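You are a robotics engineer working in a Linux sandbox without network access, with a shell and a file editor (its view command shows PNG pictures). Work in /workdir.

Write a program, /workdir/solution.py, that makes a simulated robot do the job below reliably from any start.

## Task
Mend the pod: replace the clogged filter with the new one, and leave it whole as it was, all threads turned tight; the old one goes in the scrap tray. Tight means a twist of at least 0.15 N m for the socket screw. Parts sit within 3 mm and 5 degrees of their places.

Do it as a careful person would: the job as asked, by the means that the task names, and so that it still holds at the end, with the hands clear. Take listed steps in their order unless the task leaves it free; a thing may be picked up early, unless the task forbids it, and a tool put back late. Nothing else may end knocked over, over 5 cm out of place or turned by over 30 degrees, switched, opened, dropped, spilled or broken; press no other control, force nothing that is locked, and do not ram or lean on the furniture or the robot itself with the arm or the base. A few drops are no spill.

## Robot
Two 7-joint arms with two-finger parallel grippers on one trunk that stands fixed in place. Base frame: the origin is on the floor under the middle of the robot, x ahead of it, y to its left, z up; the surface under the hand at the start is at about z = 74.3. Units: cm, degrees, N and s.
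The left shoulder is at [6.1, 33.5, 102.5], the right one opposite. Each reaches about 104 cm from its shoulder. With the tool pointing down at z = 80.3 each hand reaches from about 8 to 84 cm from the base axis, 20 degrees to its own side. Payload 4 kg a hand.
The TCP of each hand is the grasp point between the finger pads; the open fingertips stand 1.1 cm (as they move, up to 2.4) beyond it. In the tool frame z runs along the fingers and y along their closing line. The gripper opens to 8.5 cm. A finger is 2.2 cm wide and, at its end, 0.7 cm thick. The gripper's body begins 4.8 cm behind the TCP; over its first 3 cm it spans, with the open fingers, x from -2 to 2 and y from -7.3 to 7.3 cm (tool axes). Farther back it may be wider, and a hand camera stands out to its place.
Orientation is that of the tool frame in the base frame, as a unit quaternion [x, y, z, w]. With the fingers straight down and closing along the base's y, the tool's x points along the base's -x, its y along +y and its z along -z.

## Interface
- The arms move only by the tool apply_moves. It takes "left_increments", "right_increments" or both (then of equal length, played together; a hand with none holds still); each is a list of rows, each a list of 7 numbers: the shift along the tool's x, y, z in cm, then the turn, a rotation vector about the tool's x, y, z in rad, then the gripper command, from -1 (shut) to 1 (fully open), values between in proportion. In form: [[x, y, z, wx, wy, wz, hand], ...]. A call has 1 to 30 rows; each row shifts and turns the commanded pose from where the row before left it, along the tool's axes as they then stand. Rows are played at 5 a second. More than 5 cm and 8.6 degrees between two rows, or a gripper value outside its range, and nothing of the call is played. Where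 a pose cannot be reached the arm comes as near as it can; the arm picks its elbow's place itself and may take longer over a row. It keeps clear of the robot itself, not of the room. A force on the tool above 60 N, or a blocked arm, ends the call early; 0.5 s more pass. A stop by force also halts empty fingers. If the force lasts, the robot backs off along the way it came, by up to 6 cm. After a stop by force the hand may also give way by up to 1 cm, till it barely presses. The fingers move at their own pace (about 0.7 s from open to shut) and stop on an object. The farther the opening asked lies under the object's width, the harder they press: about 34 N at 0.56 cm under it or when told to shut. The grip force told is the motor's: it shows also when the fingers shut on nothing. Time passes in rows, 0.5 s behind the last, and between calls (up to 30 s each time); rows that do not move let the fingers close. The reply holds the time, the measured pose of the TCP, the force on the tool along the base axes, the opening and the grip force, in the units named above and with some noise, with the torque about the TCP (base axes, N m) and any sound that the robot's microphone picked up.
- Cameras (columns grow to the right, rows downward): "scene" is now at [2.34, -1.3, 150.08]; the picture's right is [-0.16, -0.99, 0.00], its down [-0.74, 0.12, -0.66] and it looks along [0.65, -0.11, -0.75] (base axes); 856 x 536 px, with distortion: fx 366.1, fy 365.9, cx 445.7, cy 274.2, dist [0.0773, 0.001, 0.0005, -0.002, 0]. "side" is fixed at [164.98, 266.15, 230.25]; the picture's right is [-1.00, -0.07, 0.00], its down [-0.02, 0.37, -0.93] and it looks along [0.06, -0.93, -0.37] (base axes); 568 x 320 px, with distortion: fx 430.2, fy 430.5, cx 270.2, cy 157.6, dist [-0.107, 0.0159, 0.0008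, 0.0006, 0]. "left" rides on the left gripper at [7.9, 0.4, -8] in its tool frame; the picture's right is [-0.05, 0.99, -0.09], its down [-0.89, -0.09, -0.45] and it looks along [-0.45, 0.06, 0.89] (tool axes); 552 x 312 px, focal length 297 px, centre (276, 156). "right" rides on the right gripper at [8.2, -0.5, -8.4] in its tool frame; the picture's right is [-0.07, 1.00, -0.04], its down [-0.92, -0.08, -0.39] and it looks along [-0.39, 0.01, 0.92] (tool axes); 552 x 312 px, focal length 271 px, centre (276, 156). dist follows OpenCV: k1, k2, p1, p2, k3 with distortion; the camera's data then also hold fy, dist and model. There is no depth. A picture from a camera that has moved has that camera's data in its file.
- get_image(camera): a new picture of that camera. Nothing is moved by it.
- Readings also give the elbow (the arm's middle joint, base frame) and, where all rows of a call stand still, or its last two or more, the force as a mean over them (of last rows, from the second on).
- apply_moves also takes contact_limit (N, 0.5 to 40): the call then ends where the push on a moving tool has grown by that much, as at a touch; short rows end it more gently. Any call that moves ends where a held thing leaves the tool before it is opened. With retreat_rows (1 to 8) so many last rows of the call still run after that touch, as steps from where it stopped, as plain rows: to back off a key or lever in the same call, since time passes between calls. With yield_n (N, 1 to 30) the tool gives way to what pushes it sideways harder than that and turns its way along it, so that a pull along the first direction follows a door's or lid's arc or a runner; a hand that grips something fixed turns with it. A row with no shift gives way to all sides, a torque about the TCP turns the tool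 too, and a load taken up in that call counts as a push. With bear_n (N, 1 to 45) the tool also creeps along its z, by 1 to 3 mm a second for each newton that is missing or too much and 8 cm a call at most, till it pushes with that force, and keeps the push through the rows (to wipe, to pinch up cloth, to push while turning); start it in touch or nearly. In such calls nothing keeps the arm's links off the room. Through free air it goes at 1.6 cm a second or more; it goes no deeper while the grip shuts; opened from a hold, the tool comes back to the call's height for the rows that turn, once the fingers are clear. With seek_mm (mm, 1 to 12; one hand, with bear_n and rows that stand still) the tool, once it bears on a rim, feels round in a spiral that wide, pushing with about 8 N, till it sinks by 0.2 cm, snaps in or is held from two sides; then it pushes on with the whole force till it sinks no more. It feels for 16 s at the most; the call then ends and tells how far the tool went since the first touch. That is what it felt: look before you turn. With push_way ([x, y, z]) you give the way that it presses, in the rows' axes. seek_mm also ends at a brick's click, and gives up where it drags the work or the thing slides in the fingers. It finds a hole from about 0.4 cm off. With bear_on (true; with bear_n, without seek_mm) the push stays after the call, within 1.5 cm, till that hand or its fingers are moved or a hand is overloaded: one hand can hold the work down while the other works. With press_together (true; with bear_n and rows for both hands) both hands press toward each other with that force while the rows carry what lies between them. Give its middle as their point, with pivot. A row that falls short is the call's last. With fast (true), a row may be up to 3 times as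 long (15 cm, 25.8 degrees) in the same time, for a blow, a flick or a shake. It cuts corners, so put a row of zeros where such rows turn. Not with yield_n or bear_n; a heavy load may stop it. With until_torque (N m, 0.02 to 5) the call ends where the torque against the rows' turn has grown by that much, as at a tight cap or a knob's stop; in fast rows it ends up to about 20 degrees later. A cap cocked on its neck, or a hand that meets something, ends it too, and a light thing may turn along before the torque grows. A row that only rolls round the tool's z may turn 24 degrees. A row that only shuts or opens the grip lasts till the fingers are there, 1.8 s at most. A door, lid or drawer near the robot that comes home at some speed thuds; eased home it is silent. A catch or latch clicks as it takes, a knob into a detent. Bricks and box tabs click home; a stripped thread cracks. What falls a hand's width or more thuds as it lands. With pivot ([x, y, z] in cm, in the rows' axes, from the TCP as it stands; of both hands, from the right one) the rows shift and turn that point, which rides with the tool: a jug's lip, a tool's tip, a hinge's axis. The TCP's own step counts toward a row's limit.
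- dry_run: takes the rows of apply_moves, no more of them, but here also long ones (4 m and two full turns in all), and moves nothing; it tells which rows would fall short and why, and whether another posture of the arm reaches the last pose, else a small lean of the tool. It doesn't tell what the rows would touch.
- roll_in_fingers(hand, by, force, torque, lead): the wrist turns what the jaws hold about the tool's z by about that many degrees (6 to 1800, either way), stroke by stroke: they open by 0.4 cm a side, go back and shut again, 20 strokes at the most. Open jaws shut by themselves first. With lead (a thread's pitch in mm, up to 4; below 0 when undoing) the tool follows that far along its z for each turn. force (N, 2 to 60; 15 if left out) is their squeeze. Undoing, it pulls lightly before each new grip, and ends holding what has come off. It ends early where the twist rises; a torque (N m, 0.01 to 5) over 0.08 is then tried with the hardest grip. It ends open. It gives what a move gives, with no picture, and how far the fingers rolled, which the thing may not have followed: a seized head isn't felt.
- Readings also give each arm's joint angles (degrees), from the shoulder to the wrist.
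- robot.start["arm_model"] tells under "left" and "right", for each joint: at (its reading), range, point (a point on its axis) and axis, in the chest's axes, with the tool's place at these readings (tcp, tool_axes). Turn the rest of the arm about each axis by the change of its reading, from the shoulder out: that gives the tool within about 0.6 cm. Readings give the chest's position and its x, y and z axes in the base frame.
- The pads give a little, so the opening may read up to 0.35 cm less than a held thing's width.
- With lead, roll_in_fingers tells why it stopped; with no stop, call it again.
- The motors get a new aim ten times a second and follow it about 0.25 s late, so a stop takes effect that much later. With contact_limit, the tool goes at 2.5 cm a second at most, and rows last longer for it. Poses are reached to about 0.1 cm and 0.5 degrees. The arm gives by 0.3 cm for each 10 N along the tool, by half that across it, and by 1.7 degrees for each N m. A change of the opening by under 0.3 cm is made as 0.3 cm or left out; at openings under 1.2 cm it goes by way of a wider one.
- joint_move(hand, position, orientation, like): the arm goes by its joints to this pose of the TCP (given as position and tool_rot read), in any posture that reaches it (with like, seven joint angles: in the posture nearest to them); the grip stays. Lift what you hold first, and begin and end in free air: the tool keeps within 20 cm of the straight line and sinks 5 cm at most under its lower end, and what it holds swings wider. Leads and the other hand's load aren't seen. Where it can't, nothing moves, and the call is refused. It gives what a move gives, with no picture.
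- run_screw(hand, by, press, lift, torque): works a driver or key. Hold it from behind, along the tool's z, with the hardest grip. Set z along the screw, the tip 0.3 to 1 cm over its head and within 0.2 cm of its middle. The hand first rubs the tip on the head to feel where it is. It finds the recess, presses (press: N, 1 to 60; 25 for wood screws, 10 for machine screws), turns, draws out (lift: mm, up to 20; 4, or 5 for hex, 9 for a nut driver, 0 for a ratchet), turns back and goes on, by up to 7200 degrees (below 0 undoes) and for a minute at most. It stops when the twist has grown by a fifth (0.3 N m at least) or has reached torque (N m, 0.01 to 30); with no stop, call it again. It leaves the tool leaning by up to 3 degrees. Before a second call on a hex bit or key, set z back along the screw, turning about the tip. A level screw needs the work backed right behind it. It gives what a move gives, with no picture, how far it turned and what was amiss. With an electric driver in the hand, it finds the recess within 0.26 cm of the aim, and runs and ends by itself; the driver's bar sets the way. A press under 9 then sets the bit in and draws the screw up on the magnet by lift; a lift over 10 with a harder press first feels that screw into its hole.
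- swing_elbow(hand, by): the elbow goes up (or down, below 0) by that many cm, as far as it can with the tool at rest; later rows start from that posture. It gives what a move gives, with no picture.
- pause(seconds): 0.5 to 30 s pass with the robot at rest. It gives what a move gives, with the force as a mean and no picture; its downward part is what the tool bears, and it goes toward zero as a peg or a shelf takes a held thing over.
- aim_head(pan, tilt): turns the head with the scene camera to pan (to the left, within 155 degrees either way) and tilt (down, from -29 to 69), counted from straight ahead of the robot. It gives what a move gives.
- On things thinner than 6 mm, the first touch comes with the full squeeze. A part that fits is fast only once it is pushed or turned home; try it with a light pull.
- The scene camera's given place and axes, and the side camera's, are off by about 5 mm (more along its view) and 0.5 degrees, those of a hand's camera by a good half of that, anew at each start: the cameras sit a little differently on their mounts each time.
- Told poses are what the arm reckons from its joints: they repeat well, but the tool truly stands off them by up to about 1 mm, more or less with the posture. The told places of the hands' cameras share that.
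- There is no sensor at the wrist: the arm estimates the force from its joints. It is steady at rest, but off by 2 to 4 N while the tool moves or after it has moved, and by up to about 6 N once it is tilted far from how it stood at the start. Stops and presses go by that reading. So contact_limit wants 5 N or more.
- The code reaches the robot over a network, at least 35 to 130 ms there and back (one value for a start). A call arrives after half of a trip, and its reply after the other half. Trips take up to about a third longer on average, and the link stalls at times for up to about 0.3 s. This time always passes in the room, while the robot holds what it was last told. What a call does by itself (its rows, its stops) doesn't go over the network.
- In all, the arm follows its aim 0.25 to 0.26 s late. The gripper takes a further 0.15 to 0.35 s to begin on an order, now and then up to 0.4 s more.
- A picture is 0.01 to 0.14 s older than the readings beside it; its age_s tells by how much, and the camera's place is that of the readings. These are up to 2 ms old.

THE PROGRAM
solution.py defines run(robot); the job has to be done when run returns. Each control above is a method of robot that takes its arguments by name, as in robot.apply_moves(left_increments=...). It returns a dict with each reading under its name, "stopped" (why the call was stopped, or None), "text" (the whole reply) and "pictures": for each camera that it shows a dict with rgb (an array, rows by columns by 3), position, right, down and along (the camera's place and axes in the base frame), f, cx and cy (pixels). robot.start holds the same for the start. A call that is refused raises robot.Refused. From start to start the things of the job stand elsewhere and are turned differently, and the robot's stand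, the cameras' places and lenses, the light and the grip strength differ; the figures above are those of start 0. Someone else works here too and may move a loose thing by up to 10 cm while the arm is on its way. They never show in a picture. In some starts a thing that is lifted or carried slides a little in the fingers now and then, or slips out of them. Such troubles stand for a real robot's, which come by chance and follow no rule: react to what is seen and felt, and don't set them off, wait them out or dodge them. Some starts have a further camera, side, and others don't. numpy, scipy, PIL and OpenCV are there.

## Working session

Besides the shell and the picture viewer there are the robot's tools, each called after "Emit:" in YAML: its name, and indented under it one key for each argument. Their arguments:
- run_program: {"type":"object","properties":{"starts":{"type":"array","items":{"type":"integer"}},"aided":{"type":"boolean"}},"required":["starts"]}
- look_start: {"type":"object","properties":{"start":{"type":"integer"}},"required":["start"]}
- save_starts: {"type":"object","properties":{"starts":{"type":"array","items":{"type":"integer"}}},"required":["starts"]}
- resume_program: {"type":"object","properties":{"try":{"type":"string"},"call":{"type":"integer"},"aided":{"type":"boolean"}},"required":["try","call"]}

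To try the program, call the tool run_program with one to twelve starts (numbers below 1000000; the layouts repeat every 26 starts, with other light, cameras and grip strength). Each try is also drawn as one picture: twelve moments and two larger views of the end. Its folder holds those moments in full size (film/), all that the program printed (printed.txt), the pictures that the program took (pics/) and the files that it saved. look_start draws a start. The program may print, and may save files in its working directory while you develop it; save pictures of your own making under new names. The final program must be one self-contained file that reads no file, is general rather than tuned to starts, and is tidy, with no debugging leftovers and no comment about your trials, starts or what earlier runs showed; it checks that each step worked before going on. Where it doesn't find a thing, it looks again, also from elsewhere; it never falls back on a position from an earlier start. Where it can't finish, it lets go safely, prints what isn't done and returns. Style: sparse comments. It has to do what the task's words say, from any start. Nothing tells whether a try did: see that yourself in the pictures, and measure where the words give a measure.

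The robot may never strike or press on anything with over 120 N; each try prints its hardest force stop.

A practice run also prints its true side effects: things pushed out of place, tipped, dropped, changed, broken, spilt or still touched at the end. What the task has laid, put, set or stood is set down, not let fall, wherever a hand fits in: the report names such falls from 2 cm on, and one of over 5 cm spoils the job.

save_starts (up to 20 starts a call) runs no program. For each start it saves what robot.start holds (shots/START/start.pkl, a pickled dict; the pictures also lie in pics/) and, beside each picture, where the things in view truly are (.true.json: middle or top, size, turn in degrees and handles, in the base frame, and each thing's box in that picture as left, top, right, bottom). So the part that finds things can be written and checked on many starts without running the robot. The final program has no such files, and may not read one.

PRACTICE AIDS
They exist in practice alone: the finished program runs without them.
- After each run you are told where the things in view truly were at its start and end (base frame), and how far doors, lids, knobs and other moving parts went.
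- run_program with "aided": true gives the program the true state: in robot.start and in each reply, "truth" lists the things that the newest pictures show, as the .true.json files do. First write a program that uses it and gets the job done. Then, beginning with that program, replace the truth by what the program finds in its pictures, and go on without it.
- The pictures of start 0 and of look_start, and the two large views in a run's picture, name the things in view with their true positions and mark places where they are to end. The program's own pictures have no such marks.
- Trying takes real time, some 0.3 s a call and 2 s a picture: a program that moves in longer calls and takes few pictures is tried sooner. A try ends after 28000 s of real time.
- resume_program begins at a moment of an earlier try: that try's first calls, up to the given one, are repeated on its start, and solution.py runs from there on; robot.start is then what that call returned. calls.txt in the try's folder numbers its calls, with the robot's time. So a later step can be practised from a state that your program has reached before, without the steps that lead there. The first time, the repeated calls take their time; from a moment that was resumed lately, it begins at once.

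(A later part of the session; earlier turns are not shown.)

View /workdir/pics/a.png

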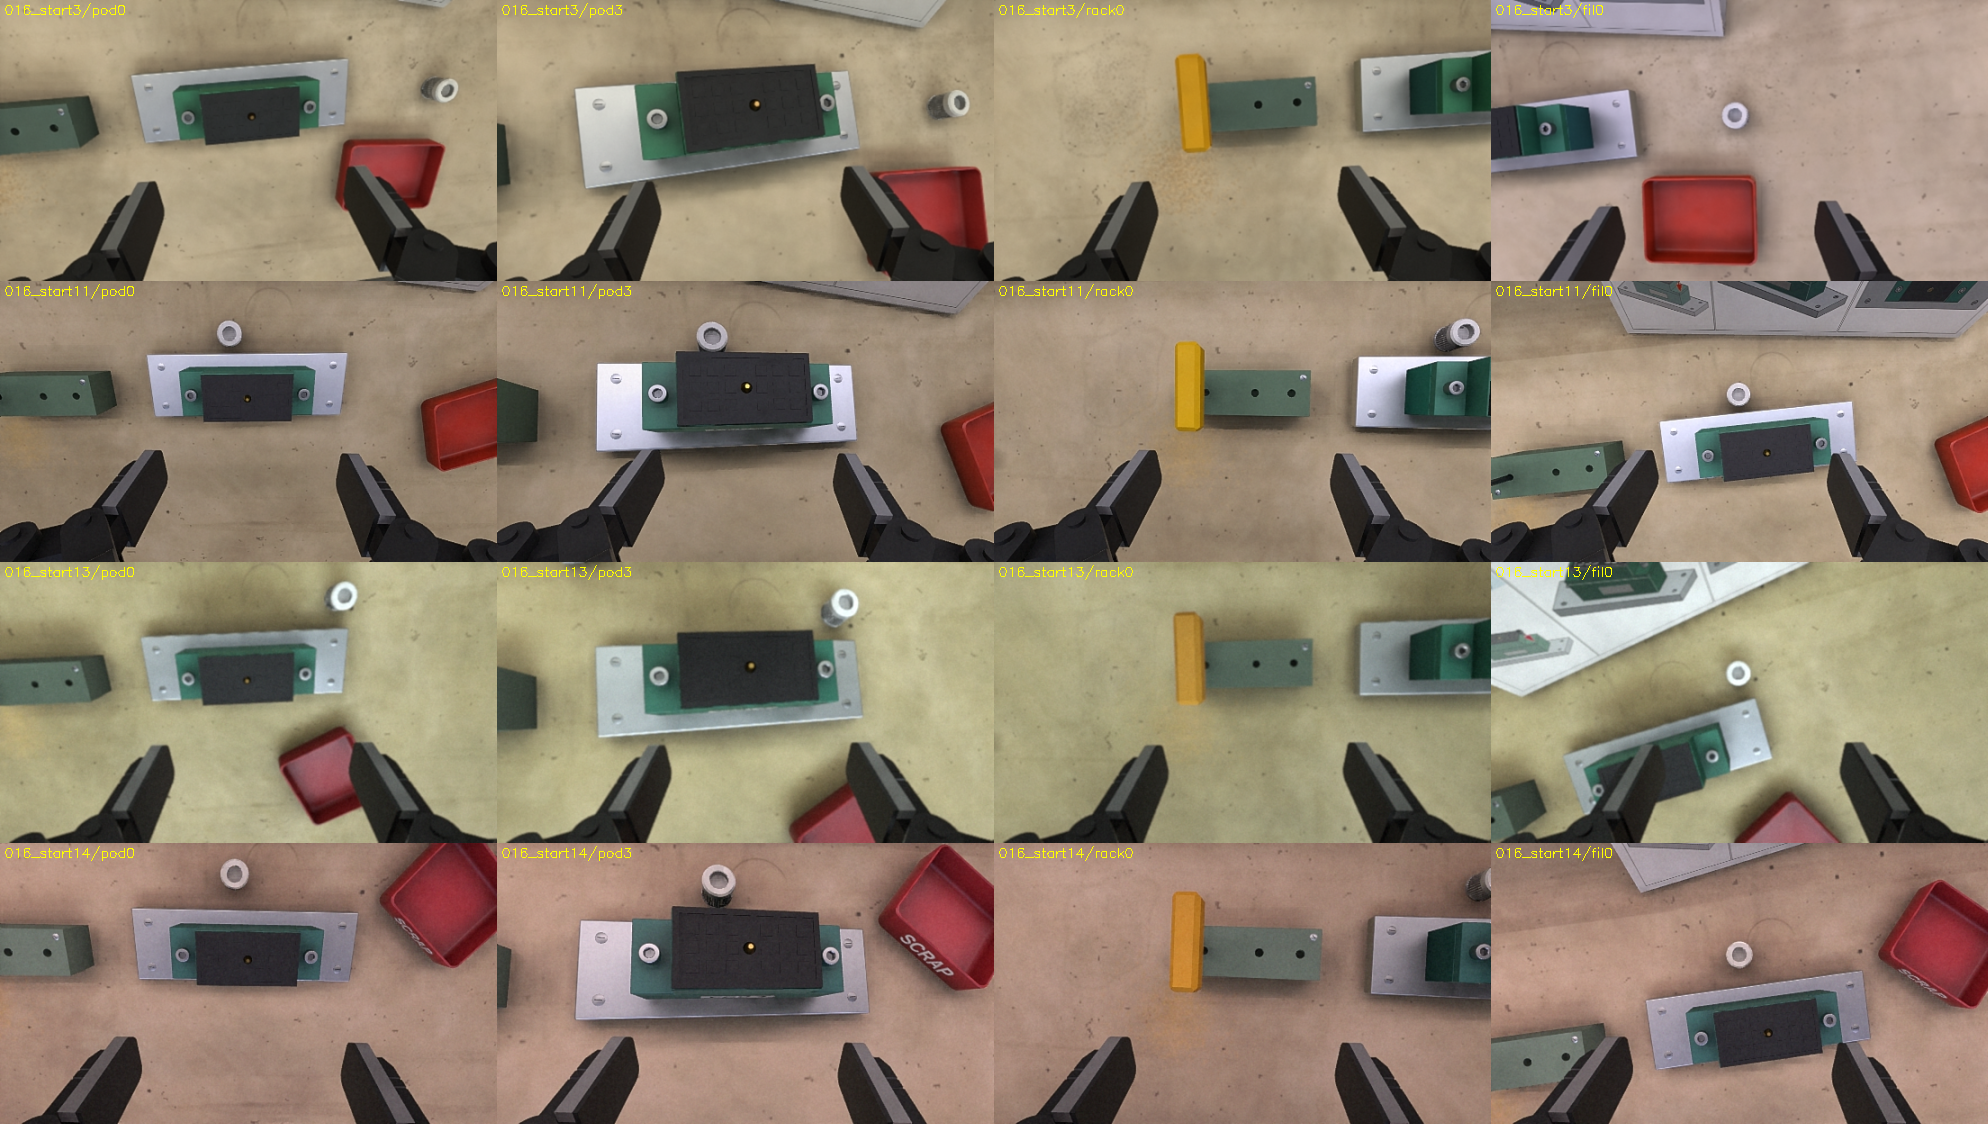

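```bash
cd /workdir; ls; ls runs; cat lib1.py; cat solution.py; cat tr.py; cat mont.py; nproc; free -g
```

```text
lib0.py
lib1.py
mont.py
pics
runs
shots
solution.py
start0
tr.py
003_start0
004_start1
005_start1
006_start1
007_start1
008_start1
009_start1
010_start1
011_start1
012_start1
013_start1
014_start10
015_start1
015_start10
016_start0
016_start11
016_start12
016_start13
016_start14
016_start15
016_start2
016_start3
016_start4
016_start5
016_start7
016_start9
import numpy as np, cv2, pickle, time
from scipy.spatial.transform import Rotation as Rot
np.set_printoptions(suppress=True,precision=2)
UP=np.array([0,0,1.])
def rz(a): return Rot.from_euler('z',a,degrees=True)
def down(yaw=0.0, pitch=0.0):
    return rz(yaw)*Rot.from_euler('y',-pitch,degrees=True)*Rot.from_euler('x',180,degrees=True)
def tr(r,*names):
    for t in r.get('truth') or []:
        if any(n in t['name'] for n in names): print('   TRUE',*[v for k,v in t.items() if k not in('box','size')])
class Arm:
    def __init__(s, robot, side):
        s.r=robot; s.side=side; s.last=robot.start
        s.g=-1 if s.last[side+'_gripper_force']>5 else np.clip(s.width/4.25-1,-1,1); s.sync()
    def sync(s): s.cp,s.cR=s.p,s.R
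    @property
    def p(s): return np.array(s.last[s.side+'_position'],float)
    @property
    def R(s): return Rot.from_quat(s.last[s.side+'_tool_rot'])
    @property
    def F(s): return np.array(s.last[s.side+'_contact_force'],float)
    @property
    def T(s): return np.array(s.last[s.side+'_ft_torque'],float)
    @property
    def width(s): return s.last[s.side+'_gripper_width']
    def show(s,tag='',tip=np.zeros(3)):
        l=s.last; k=s.side
        e=(s.R*down().inv()).as_euler('xyz',degrees=True)
        ex=[x for x in l['text'].split('\n') if not x.startswith(('t:','left_','right_','chest','head','left joints','right joints','stop'))]
        print(tag,l['t'],s.p+s.R.apply(tip),'d',s.p+s.R.apply(tip)-s.cp-s.cR.apply(tip),np.round(e,1),'F',s.F,'Tz',s.T[2],'w',s.width,l[k+'_gripper_force'],(l['stopped'] or '')[:70],ex or '')
    def rows(s,rows,**kw):
        s.last=s.r.apply_moves(**{s.side+'_increments':[[float(x) for x in r] for r in rows]},**kw); return s.last
    def call(s,name,**kw):
        s.last=getattr(s.r,name)(hand=s.side,**kw); s.sync(); return s.last
    def path(s,poses,w=None,step=3.0,turn=8.0,**kw):
        if w is not None: s.g=np.clip(w/4.25-1,-1,1)
        rows=[]
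        for p,R in poses:
            d=np.array(p,float)-s.cp; rv=(s.cR.inv()*R).as_rotvec()
            n=int(max(1,np.ceil(np.linalg.norm(d)/step),np.ceil(np.degrees(np.linalg.norm(rv))/turn-1e-6)))
            rows+=[[*(s.cR*Rot.from_rotvec(rv*i/n)).inv().apply(d/n),*(rv/n),s.g] for i in range(n)]
            s.cp,s.cR=np.array(p,float),R
        rows=np.round(rows,7)
        for i in range(0,len(rows),30):
            s.rows(rows[i:i+30],**kw)
            if s.last['stopped'] or 'out of reach' in s.last['text']:
                s.sync(); return False
        return True
    def go(s,p,R=None,**kw): return s.path([(p,s.cR if R is None else R)],**kw)
    def grip(s,w):
        s.g=np.clip(w/4.25-1,-1,1); return s.rows([[0]*6+[s.g]]*2)
    def pic(s,name,cam=None):
        cam=cam or s.side
        r=s.r.get_image(camera=cam); P=r['pictures'][cam]
        cv2.imwrite(name+'.png',P['rgb'][...,::-1])
        pickle.dump(dict(pic=P,last={k:v for k,v in s.last.items() if k!='pictures'},truth=r.get('truth')),open(name+'.pkl','wb'))
        return r
    def fk(s,q):
        m=s.model
        p=np.array(m['tcp']); R=Rot.from_matrix(np.array(m['tool_axes']).T)
        for a,b,pt,ax in list(zip(q,m['at'],np.array(m['point']),np.array(m['axis'])))[::-1]:
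            r=Rot.from_rotvec(ax*(a-b),degrees=True); p=pt+r.apply(p-pt); R=r*R
        return p+s.last['chest position'],R
    def posture(s,q):
        s.model=s.r.start['arm_model'][s.side]
        p,R=s.fk(q)
        s.call('joint_move',position=p.tolist(),orientation=R.as_quat().tolist(),like=list(q)); s.show('posture'); s.joints()
    def joints(s): print(s.last[s.side+'_joint angles'],s.last.get(s.side+" joints allow a turn about the tool's z of"))
import numpy as np, cv2, pickle, time
from scipy.spatial.transform import Rotation as Rot
np.set_printoptions(suppress=True,precision=2)
UP=np.array([0,0,1.])
def rz(a): return Rot.from_euler('z',a,degrees=True)
def down(yaw=0.0, pitch=0.0):
    return rz(yaw)*Rot.from_euler('y',-pitch,degrees=True)*Rot.from_euler('x',180,degrees=True)
def tr(r,*names):
    for t in r.get('truth') or []:
        if any(n in t['name'] for n in names): print('   TRUE',*[v for k,v in t.items() if k not in('box','size')])
class Arm:
    def __init__(s, robot, side):
        s.r=robot; s.side=side; s.last=robot.start
        s.g=-1 if s.last[side+'_gripper_force']>5 else np.clip(s.width/4.25-1,-1,1); s.sync()
    def sync(s): s.cp,s.cR=s.p,s.R
    @property
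    def p(s): return np.array(s.last[s.side+'_position'],float)
    @property
    def R(s): return Rot.from_quat(s.last[s.side+'_tool_rot'])
    @property
    def F(s): return np.array(s.last[s.side+'_contact_force'],float)
    @property
    def T(s): return np.array(s.last[s.side+'_ft_torque'],float)
    @property
    def width(s): return s.last[s.side+'_gripper_width']
    def show(s,tag='',tip=np.zeros(3)):
        l=s.last; k=s.side
        e=(s.R*down().inv()).as_euler('xyz',degrees=True)
        ex=[x for x in l['text'].split('\n') if not x.startswith(('t:','left_','right_','chest','head','left joints','right joints','stop'))]
        print(tag,l['t'],s.p+s.R.apply(tip),'d',s.p+s.R.apply(tip)-s.cp-s.cR.apply(tip),np.round(e,1),'F',s.F,'Tz',s.T[2],'w',s.width,l[k+'_gripper_force'],(l['stopped'] or '')[:70],ex or '')
    def rows(s,rows,**kw):
        s.last=s.r.apply_moves(**{s.side+'_increments':[[float(x) for x in r] for r in rows]},**kw); return s.last
    def call(s,name,**kw):
        s.last=getattr(s.r,name)(hand=s.side,**kw); s.sync(); return s.last
    def path(s,poses,w=None,step=3.0,turn=8.0,**kw):
        if w is not None: s.g=np.clip(w/4.25-1,-1,1)
        rows=[]
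        for p,R in poses:
            d=np.array(p,float)-s.cp; rv=(s.cR.inv()*R).as_rotvec()
            n=int(max(1,np.ceil(np.linalg.norm(d)/step),np.ceil(np.degrees(np.linalg.norm(rv))/turn-1e-6)))
            rows+=[[*(s.cR*Rot.from_rotvec(rv*i/n)).inv().apply(d/n),*(rv/n),s.g] for i in range(n)]
            s.cp,s.cR=np.array(p,float),R
        rows=np.round(rows,7)
        for i in range(0,len(rows),30):
            s.rows(rows[i:i+30],**kw)
            if s.last['stopped'] or 'out of reach' in s.last['text']:
                s.sync(); return False
        return True
    def go(s,p,R=None,**kw): return s.path([(p,s.cR if R is None else R)],**kw)
    def grip(s,w):
        s.g=np.clip(w/4.25-1,-1,1); return s.rows([[0]*6+[s.g]]*2)
    def pic(s,name,cam=None):
        cam=cam or s.side
        r=s.r.get_image(camera=cam); P=r['pictures'][cam]
        cv2.imwrite(name+'.png',P['rgb'][...,::-1])
        pickle.dump(dict(pic=P,last={k:v for k,v in s.last.items() if k!='pictures'},truth=r.get('truth')),open(name+'.pkl','wb'))
        return r
    def fk(s,q):
        m=s.model
        p=np.array(m['tcp']); R=Rot.from_matrix(np.array(m['tool_axes']).T)
        for a,b,pt,ax in list(zip(q,m['at'],np.array(m['point']),np.array(m['axis'])))[::-1]:
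            r=Rot.from_rotvec(ax*(a-b),degrees=True); p=pt+r.apply(p-pt); R=r*R
        return p+s.last['chest position'],R
    def posture(s,q):
        s.model=s.r.start['arm_model'][s.side]
        p,R=s.fk(q)
        s.call('joint_move',position=p.tolist(),orientation=R.as_quat().tolist(),like=list(q)); s.show('posture'); s.joints()
    def joints(s): print(s.last[s.side+'_joint angles'],s.last.get(s.side+" joints allow a turn about the tool's z of"))
T={(69.9, -2.7, 82.1): {'yaw': -100.0, 'key': [74.6, 27.4, 80.6], 'fil': [67.8, -27.1, 75.8], 'tray': [58.6, -19.1, 74.7], 'z': 74.3}, (67.3, 20.3, 81.9): {'yaw': -82.0, 'key': [62.6, 50.4, 80.3], 'fil': [59.8, 8.7, 75.5], 'tray': [65.8, -14.7, 74.4], 'z': 74.0}, (68.0, 16.4, 82.5): {'yaw': -75.0, 'key': [59.8, 45.8, 81.0], 'fil': [79.1, -7.3, 76.2], 'tray': [68.5, -17.6, 75.1], 'z': 74.7}, (66.4, 15.2, 82.1): {'yaw': -82.0, 'key': [61.9, 45.3, 80.5], 'fil': [69.1, -10.5, 75.7], 'tray': [56.5, -6.4, 74.6], 'z': 74.2}, (67.8, 22.1, 81.9): {'yaw': -83.0, 'key': [63.4, 52.3, 80.4], 'fil': [53.7, 17.2, 75.6], 'tray': [83.6, -0.2, 74.5], 'z': 74.1}, (70.9, 13.7, 82.1): {'yaw': -80.0, 'key': [65.0, 43.6, 80.6], 'fil': [71.4, 29.8, 75.8], 'tray': [73.8, -19.4, 74.7], 'z': 74.3}, (68.1, 23.9, 81.0): {'yaw': -87.0, 'key': [65.9, 54.3, 79.4], 'fil': [56.8, -0.8, 74.6], 'tray': [73.4, 2.1, 73.5], 'z': 73.1}, (66.9, 15.1, 81.4): {'yaw': -80.0, 'key': [61.1, 45.1, 79.9], 'fil': [71.7, 27.9, 75.1], 'tray': [69.9, -20.4, 74.0], 'z': 73.6}, (66.6, 20.6, 82.4): {'yaw': -88.0, 'key': [65.1, 51.1, 80.8], 'fil': [53.4, 16.5, 76.0], 'tray': [65.4, -2.0, 75.0], 'z': 74.5}, (68.4, -3.3, 81.7): {'yaw': -95.0, 'key': [70.4, 27.2, 80.2], 'fil': [75.4, 12.7, 75.4], 'tray': [68.3, -26.5, 74.3], 'z': 73.9}, (70.6, -9.2, 81.9): {'yaw': -98.0, 'key':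 [74.6, 21.0, 80.4], 'fil': [64.3, 1.4, 75.6], 'tray': [58.1, -42.1, 74.5], 'z': 74.1}, (70.0, 16.6, 82.2): {'yaw': -84.0, 'key': [66.5, 46.9, 80.6], 'fil': [76.3, 19.4, 75.8], 'tray': [67.3, -16.3, 74.7], 'z': 74.3}, (67.3, 13.7, 82.7): {'yaw': -83.0, 'key': [62.9, 43.9, 81.2], 'fil': [61.0, -4.9, 76.4], 'tray': [67.4, -20.4, 75.3], 'z': 74.9}, (71.2, 26.5, 82.5): {'yaw': -76.0, 'key': [63.4, 56.0, 80.9], 'fil': [81.6, 17.0, 76.1], 'tray': [56.5, 10.4, 75.1], 'z': 74.6}, (64.2, 23.2, 81.7): {'yaw': -81.0, 'key': [59.2, 53.3, 80.2], 'fil': [71.8, 25.8, 75.4], 'tray': [73.4, 0.7, 74.3], 'z': 73.9}, (66.2, 27.3, 81.4): {'yaw': -83.0, 'key': [62.1, 57.5, 79.8], 'fil': [72.1, 47.3, 75.0], 'tray': [53.8, 11.8, 74.0], 'z': 73.5}}

def run(robot):
    import sys; sys.stdout=open('log.txt','w',buffering=1)
    P=[t for t in robot.start['truth'] if t['name']=='suction plate'][0]['centre']; t=T[tuple(P)]; z=t['z']; yaw=t['yaw']+90
    L=Arm(robot,'left'); Rr=Arm(robot,'right')
    for A,sg in((L,-1),(Rr,-1)):
        C=robot.start['pictures'][A.side]; A.cam=A.R.inv().apply(np.array(C['position'])-A.p); A.ax=A.R.inv().apply(np.array(C['along'])-0.1*np.array(C['down']))
        try: A.posture([30*sg,5,0,88,0,87,0])
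        except robot.Refused as e:
            print('REFUSED',e); A.posture([0,2,0,90,0,88,0]); A.posture([30*sg,5,0,88,0,87,0])
    L.pic('scene','scene')
    def look(A,name,tg,dist,y,lean):
        sh=np.array([6,33 if A.side=='left' else -33,102.5]); tg=np.array(tg); d=tg-sh; d[2]=0; ax=np.cross(d/np.linalg.norm(d),UP)
        for l in range(lean,70,5):
            R=Rot.from_rotvec(ax*l,degrees=True)*down(y); p=tg-R.apply(A.cam+dist*A.ax)
            if np.linalg.norm(p-R.apply([0,0,30.95])-sh)<71: break
        p[2]=max(p[2],z+12.5)
        A.go(p,R,step=4.5); A.show(name); A.joints(); A.pic(name); return l
    c=[P[0],P[1],z+7.5]
    l=look(L,'pod0',c,27,yaw,10); look(L,'pod1',c,16,yaw,0); look(L,'pod2',c,21,yaw+80,0); look(L,'pod3',c,19,yaw,l+25); look(L,'pod4',c,21,yaw-100,0)
    L.go(L.cp+UP*3-[4,0,0]); L.go([55,25,z+22],down(0,10))
    k=np.array(t['key']); look(L,'rack0',[k[0],k[1]-4,z+7],25,yaw,25); look(L,'rack1',[k[0],k[1],z+10],17,yaw,0)
    L.go([55,25,z+22],down(0,10))
    f=t['fil']; A=L if f[1]>-10 else Rr
    if A is Rr: L.posture([-30,5,0,88,0,87,0])
    look(A,'fil0',[f[0],f[1],z+2],32,0,25); look(A,'fil1',[f[0],f[1],z+2],22,0,25)
    A.go(A.cp+UP*5-[8,0,0]); L.posture([-30,5,0,88,0,87,0])
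    look(Rr,'tray0',t['tray'],32,15,25)
    Rr.go([50,-25,z+15],down(0),w=0); Rr.go([50,-25,z+3.5]); Rr.posture([-30,5,0,88,0,87,0])
    L.go([50,35,z+3.5],down(0),w=0); L.go([50,35,z],contact_limit=6,step=0.15); print('TOUCH',z,L.p[2]-2.42)
import json,glob,sys
def truth(s):
    out={}
    for f in glob.glob(f'/workdir/shots/{s}/pics/*.true.json'):
        for t in json.load(open(f))['things']:
            t=dict(t); t.pop('box',None)
            out[json.dumps(t)]=t
    return sorted(out.values(),key=lambda t:t['name'])
if __name__=='__main__':
    for s in sys.argv[1:]:
        print('---',s)
        for t in truth(s): print(' ',*[f'{v}' for k,v in t.items()])
import sys,cv2,numpy as np
# mont.py out cols scale files...
out,cols,sc=sys.argv[1],int(sys.argv[2]),float(sys.argv[3])
ims=[]
for f in sys.argv[4:]:
    crop=None
    if ':' in f: f,c=f.split(':'); crop=list(map(int,c.split(',')))
    im=cv2.imread(f)
    if crop: im=im[crop[1]:crop[3],crop[0]:crop[2]]
    im=cv2.resize(im,None,fx=sc,fy=sc,interpolation=cv2.INTER_CUBIC if sc>1 else cv2.INTER_AREA)
    if 'leaf' in f: im=np.ascontiguousarray(im[::-1,::-1])
    cv2.putText(im,f.replace('runs/','').replace('pics/','')[-34:-4],(4,14),0,0.45,(0,255,255),1); ims.append(im)
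h=max(i.shape[0] for i in ims); w=max(i.shape[1] for i in ims)
W=np.zeros((h*((len(ims)+cols-1)//cols),w*cols,3),np.uint8)
for k,i in enumerate(ims): W[k//cols*h:k//cols*h+i.shape[0],k%cols*w:k%cols*w+i.shape[1]]=i
cv2.imwrite('/workdir/pics/'+out+'.png',W)
2
               total        used        free      shared  buff/cache   available
Mem:               3           0           3           0           0           3
Swap:              0           0           0
```

```bash
cd /workdir; ls runs/016_start0 runs/016_start0/*/ | head -80; cat runs/016_start0/log.txt | head -40; cat shots/0/pics/*scene.true.json | head -120
```

```text
runs/016_start0:
calls.txt
fil0.pkl
fil0.png
fil1.pkl
fil1.png
film
film.png
log.txt
pics
pod0.pkl
pod0.png
pod1.pkl
pod1.png
pod2.pkl
pod2.png
pod3.pkl
pod3.png
pod4.pkl
pod4.png
printed.txt
rack0.pkl
rack0.png
rack1.pkl
rack1.png
scene.pkl
scene.png
solution.py
tray0.pkl
tray0.png

runs/016_start0/film/:
00_0s.png
01_8s.png
02_16s.png
03_16s.png
04_23s.png
05_30s.png
06_36s.png
07_42s.png
08_47s.png
09_55s.png
10_61s.png
11_61s.png

runs/016_start0/pics/:
000_left.json
000_left.png
000_right.json
000_right.png
000_scene.json
000_scene.png
000_side.json
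000_side.png
005_scene.json
005_scene.png
007_left.json
007_left.png
009_left.json
009_left.png
012_left.json
012_left.png
014_left.json
014_left.png
017_left.json
017_left.png
022_left.json
022_left.png
024_left.json
024_left.png
029_right.json
029_right.png
031_right.json
031_right.png
036_right.json
036_right.png
posture 8.0 [ 36.45  50.45 111.8 ] d [0. 0. 0.] [ 0.   0.1 30.2] F [ 1.4 -0.1 -2.6] Tz 0.0 w 8.51 0.0  
[-25.9, 5.0, 4.6, 88.0, -0.4, 87.1, 0.3] None
posture 15.8 [ 36.46 -50.38 111.76] d [0. 0. 0.] [ -0.2  -0.1 -29.8] F [0.2 0.3 0.2] Tz -0.06 w 8.51 0.1  
[-34.3, 5.2, -5.0, 87.9, 0.6, 86.9, -0.6] None
pod0 19.2 [68.18  1.25 98.68] d [-0.11 -0.11 -0.02] [ -4.6 -13.8  -9.5] F [-0.5  2.3 -1.3] Tz -0.1 w 8.51 0.0  
[20.6, 48.1, -16.8, 47.3, 13.5, 71.4, -23.0] [210.0, -170.0]
pod1 20.6 [67.42 -0.67 88.53] d [-0.17 -0.1   0.04] [ -1.4  -4.6 -10.1] F [ 0.9 -0.2 -0.5] Tz -0.01 w 8.51 0.0  
[23.9, 60.8, -17.0, 37.8, 15.5, 78.0, -24.3] [210.0, -160.0]
pod2 23.4 [66.21 -1.48 93.  ] d [-0.14 -0.14  0.09] [-9.9  1.7 69.8] F [ 0.5 -0.6 -1.9] Tz -0.06 w 8.51 0.0  
[29.0, 51.8, -1.8, 47.5, 1.5, 70.9, -100.3] [300.0, -80.0]
pod3 26.2 [63.91  1.94 88.33] d [-0.16 -0.09  0.03] [-15.5 -37.3  -4.7] F [ 1.2  0.6 -0.4] Tz -0.1 w 8.51 0.1  
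[25.5, 37.3, -3.0, 102.2, 37.7, 0.7, -54.8] [360.0, -330.0]
pod4 29.6 [69.72 -2.27 93.49] d [-0.21 -0.17 -0.04] [   9.8   -1.5 -110.5] F [ 1.   0.7 -0.6] Tz -0.01 w 8.51 0.0  
[18.5, 65.2, -53.5, 29.9, 49.4, 85.7, 68.1] [110.0, -250.0]
rack0 35.7 [69.56 26.   95.75] d [-0.07 -0.18  0.01] [  1.1 -25.  -10.4] F [-1.8  1.3  0.2] Tz -0.25 w 8.51 0.1  
[-17.1, 38.9, -39.9, 82.8, 36.9, 44.4, -22.6] [220.0, -220.0]
rack1 37.2 [73.1  29.12 92.25] d [-0.08 -0.12  0.08] [ -0.3  -0.1 -10.2] F [ 1.4 -0.4  0.5] Tz -0.06 w 8.51 0.0  
[-5.6, 61.8, -36.9, 33.5, 31.7, 90.1, -3.6] [180.0, -180.0]
posture 41.9 [ 36.4   50.38 111.79] d [0. 0. 0.] [-0.1 -0.2 30. ] F [ 3.2  1.6 -0.6] Tz -0.09 w 8.51 0.1  
[-32.7, 4.9, -2.9, 88.2, 0.2, 86.8, -0.3] None
fil0 44.0 [ 59.68 -27.89  97.25] d [ 0.1  -0.05  0.17] [  2.9 -24.6  -1.1] F [ 1.4 -0.2  0.6] Tz 0.08 w 8.51 0.0  
[-4.9, 20.7, -13.5, 101.7, 9.3, 33.5, -13.8] [220.0, -240.0]
fil1 45.3 [ 61.02 -27.63  87.28] d [0.09 0.   0.16] [  3.1 -24.8  -1.1] F [0.9 0.8 0.3] Tz 0.14 w 8.51 0.0  
[-0.5, 30.8, -8.1, 107.7, 13.2, 17.2, -17.7] [230.0, -240.0]
posture 47.5 [ 36.42  50.44 111.8 ] d [0. 0. 0.] [-0.  -0.1 30. ] F [ 0.3  1.2 -2.2] Tz -0.07 w 8.51 0.1  
[-32.6, 5.0, -2.9, 88.0, 0.3, 86.9, -0.2] None
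tray0 48.6 [ 50.63 -21.04  95.67] d [0.06 0.01 0.19] [  0.1 -25.1  14.6] F [0.7 0.3 0.5] Tz 0.04 w 8.51 0.1  
[0.4, 13.0, -17.4, 116.8, 10.8, 26.0, -10.6] [240.0, -240.0]
posture 55.3 [ 36.42 -50.4  111.83] d [0. 0. 0.] [ -0.1   0.1 -30. ] F [ 0.3  0.4 -0.8] Tz 0.1 w 0.0 26.4  
[-29.2, 5.0, 0.7, 87.9, 0.1, 87.1, 0.0] None
TOUCH 74.3 74.27
{"time_s": 0.0, "things": [{"name": "new filter", "centre": [67.8, -27.1, 75.8], "size": [3.0, 3.0, 3.0], "yaw": -43.0, "tilt": 0, "foot_top_z": [74.3, 77.3], "box": [492, 258, 504, 272]}, {"name": "suction plate", "centre": [69.9, -2.7, 82.1], "size": [15.2, 5.2, 3.3], "yaw": -100.0, "tilt": 0, "foot_top_z": [80.5, 83.8], "box": [377, 242, 436, 265]}, {"name": "socket screw", "centre": [71.0, 3.5, 81.0], "size": [1.3, 1.3, 2.1], "yaw": -100.0, "tilt": 0, "foot_top_z": [80.0, 82.1], "box": [380, 251, 385, 257]}, {"name": "socket screw", "centre": [68.8, -8.9, 81.0], "size": [1.3, 1.3, 2.1], "yaw": -100.0, "tilt": 0, "foot_top_z": [80.0, 82.1], "box": [428, 252, 434, 258]}, {"name": "scrap tray", "top": [58.6, -19.1, 74.7], "size": [12.5, 9.7], "yaw": 148.0}, {"name": "scrap tray", "centre": [58.6, -19.1, 75.7], "size": [13.6, 10.7, 2.9], "yaw": 148.0, "tilt": 0, "foot_top_z": [74.3, 77.1], "box": [448, 268, 503, 323]}, {"name": "tee handle hex key", "centre": [74.6, 27.4, 80.6], "size": [2.2, 7.6, 11.4], "yaw": -100.0, "tilt": 0, "foot_top_z": [74.9, 86.3]}]}
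```

```bash
cd /workdir; python3 mont.py a 3 1 runs/016_start0/pod{0,1,2,3,4}.png runs/016_start0/rack{0,1}.png runs/016_start0/fil1.png runs/016_start0/tray0.png; python3 -c "
import pickle
d=pickle.load(open('runs/016_start0/pod1.pkl','rb'))
print({k:v for k,v in d['pic'].items() if k!='rgb'}); print(d['last']); print(d['truth'])
d=pickle.load(open('runs/016_start0/scene.pkl','rb'))
print({k:v for k,v in d['pic'].items() if k!='rgb'})
"
```

```text
{'position': array([74.58, -2.12, 96.98]), 'right': array([-0.2329, -0.9659,  0.1131]), 'down': array([-0.8901,  0.2586,  0.3754]), 'along': array([-0.3918, -0.0133, -0.92  ]), 'f': 296.7, 'cx': 276.0, 'cy': 156.0, 'age_s': 0.037}
{'stopped': None, 'text': "t: 20.6\nleft_position: [67.42, -0.67, 88.53]\nleft_tool_rot: [0.995, -0.088, 0.039, 0.016]\nleft_contact_force: [0.9, -0.2, -0.5]\nleft_ft_torque: [0.15, 0.17, -0.01]\nleft_gripper_width: 8.51\nleft_gripper_force: 0.0\nleft_joint angles: [23.9, 60.8, -17.0, 37.8, 15.5, 78.0, -24.3]\nleft_elbow: [39.7, 18.6, 123.19]\nright_position: [36.46, -50.4, 111.77]\nright_tool_rot: [0.966, -0.257, 0.0, 0.002]\nright_contact_force: [1.0, 0.5, 0.0]\nright_ft_torque: [-0.01, 0.07, -0.04]\nright_gripper_width: 8.51\nright_gripper_force: 0.1\nright_joint angles: [-34.3, 5.2, -5.0, 87.9, 0.6, 86.9, -0.6]\nright_elbow: [8.8, -35.61, 144.41]\nleft joints allow a turn about the tool's z of: [210.0, -160.0]\nchest position: [0.02, -0.0, 102.47]\nchest axes: [[1.0, 0.0, -0.0001], [0.0, 1.0, 0.0], [0.0001, 0.0, 1.0]]\nhead pan, tilt: [-9.3, 48.9]", 't': 20.6, 'left_position': [67.42, -0.67, 88.53], 'left_tool_rot': [0.995, -0.088, 0.039, 0.016], 'left_contact_force': [0.9, -0.2, -0.5], 'left_ft_torque': [0.15, 0.17, -0.01], 'left_gripper_width': 8.51, 'left_gripper_force': 0.0, 'left_joint angles':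 [23.9, 60.8, -17.0, 37.8, 15.5, 78.0, -24.3], 'left_elbow': [39.7, 18.6, 123.19], 'right_position': [36.46, -50.4, 111.77], 'right_tool_rot': [0.966, -0.257, 0.0, 0.002], 'right_contact_force': [1.0, 0.5, 0.0], 'right_ft_torque': [-0.01, 0.07, -0.04], 'right_gripper_width': 8.51, 'right_gripper_force': 0.1, 'right_joint angles': [-34.3, 5.2, -5.0, 87.9, 0.6, 86.9, -0.6], 'right_elbow': [8.8, -35.61, 144.41], "left joints allow a turn about the tool's z of": [210.0, -160.0], 'chest position': [0.02, -0.0, 102.47], 'chest axes': [[1.0, 0.0, -0.0001], [0.0, 1.0, 0.0], [0.0001, 0.0, 1.0]], 'head pan, tilt': [-9.3, 48.9], 'truth': [{'name': 'new filter', 'centre': [67.8, -27.1, 75.8], 'size': [3.0, 3.0, 3.0], 'yaw': -43.0, 'tilt': 0, 'foot_top_z': [74.3, 77.3]}, {'name': 'touch valve', 'centre': [69.9, -2.7, 82.7], 'size': [2.3, 2.3, 2.8], 'yaw': -100.0, 'tilt': 0, 'foot_top_z': [81.3, 84.1]}, {'name': 'suction plate', 'centre': [69.9, -2.7, 82.1], 'size': [15.2, 5.2, 3.3], 'yaw': -100.0, 'tilt': 0, 'foot_top_z': [80.5, 83.8]}, {'name': 'socket screw', 'centre': [71.0, 3.5, 81.0], 'size': [1.3, 1.3, 2.1], 'yaw': -100.0, 'tilt': 0, 'foot_top_z': [80.0, 82.1]}, {'name': 'socket screw', 'centre': [68.8, -8.9, 81.0], 'size': [1.3, 1.3, 2.1], 'yaw': -100.0, 'tilt': 0, 'foot_top_z': [80.0, 82.1]}, {'name': 'scrap tray', 'top': [58.6, -19.1, 74.7], 'size': [12.5, 9.7], 'yaw': 148.0}, {'name': 'vacuum pod leaflet', 'centre': [90.6, -7.1, 86.5], 'size': [38.8, 17.8, 24.5], 'yaw': -113.0, 'tilt': 0, 'foot_top_z': [74.3, 98.8]}, {'name': 'scrap tray', 'centre': [58.6, -19.1, 75.7], 'size': [13.6, 10.7, 2.9], 'yaw': 148.0, 'tilt': 0, 'foot_top_z': [74.3, 77.1]}, {'name': 'tee handle hex key', 'centre': [74.6, 27.4, 80.6], 'size': [2.2, 7.6, 11.4], 'yaw': -100.0, 'tilt': 0, 'foot_top_z':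 [74.9, 86.3]}]}
[{'name': 'new filter', 'centre': [67.8, -27.1, 75.8], 'size': [3.0, 3.0, 3.0], 'yaw': -43.0, 'tilt': 0, 'foot_top_z': [74.3, 77.3]}, {'name': 'touch valve', 'centre': [69.9, -2.7, 82.7], 'size': [2.3, 2.3, 2.8], 'yaw': -100.0, 'tilt': 0, 'foot_top_z': [81.3, 84.1]}, {'name': 'suction plate', 'centre': [69.9, -2.7, 82.1], 'size': [15.2, 5.2, 3.3], 'yaw': -100.0, 'tilt': 0, 'foot_top_z': [80.5, 83.8]}, {'name': 'socket screw', 'centre': [71.0, 3.5, 81.0], 'size': [1.3, 1.3, 2.1], 'yaw': -100.0, 'tilt': 0, 'foot_top_z': [80.0, 82.1]}, {'name': 'socket screw', 'centre': [68.8, -8.9, 81.0], 'size': [1.3, 1.3, 2.1], 'yaw': -100.0, 'tilt': 0, 'foot_top_z': [80.0, 82.1]}, {'name': 'scrap tray', 'top': [58.6, -19.1, 74.7], 'size': [12.5, 9.7], 'yaw': 148.0}, {'name': 'vacuum pod leaflet', 'centre': [90.6, -7.1, 86.5], 'size': [38.8, 17.8, 24.5], 'yaw': -113.0, 'tilt': 0, 'foot_top_z': [74.3, 98.8]}, {'name': 'scrap tray', 'centre': [58.6, -19.1, 75.7], 'size': [13.6, 10.7, 2.9], 'yaw': 148.0, 'tilt': 0, 'foot_top_z': [74.3, 77.1]}, {'name': 'tee handle hex key', 'centre': [74.6, 27.4, 80.6], 'size': [2.2, 7.6, 11.4], 'yaw': -100.0, 'tilt': 0, 'foot_top_z': [74.9, 86.3]}]
{'position': array([  2.33,  -1.3 , 150.08]), 'right': array([-0.162 , -0.9868,  0.    ]), 'down': array([-0.7432,  0.122 , -0.6578]), 'along': array([ 0.6491, -0.1065, -0.7532]), 'f': 366.1, 'cx': 445.7, 'cy': 274.2, 'fy': 365.9, 'dist': array([ 0.0773,  0.001 ,  0.0005, -0.002 ,  0.    ]), 'model': 'radial', 'age_s': 0.045}
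```

View /workdir/pics/a.png

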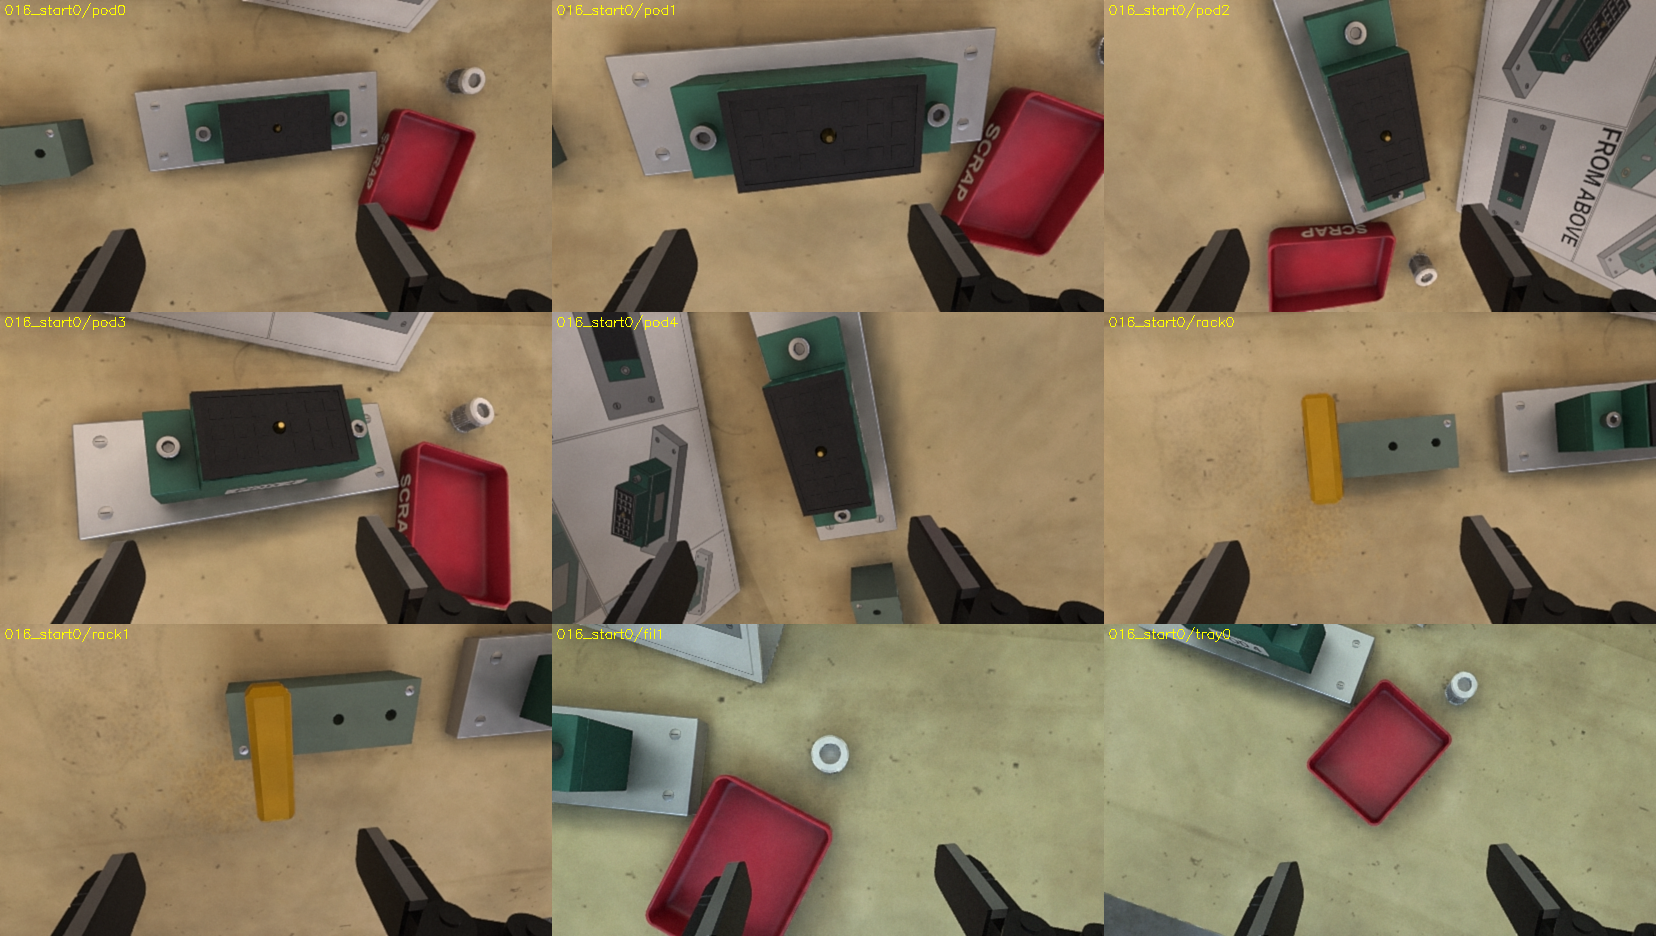

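```bash
cd /workdir; python3 mont.py a 3 1.3 $(for s in 0 2 3 4 5 7 9 11 12 13 14 15; do echo runs/016_start$s/scene.png:220,130,640,400; done)
```

```text
(no output)
```

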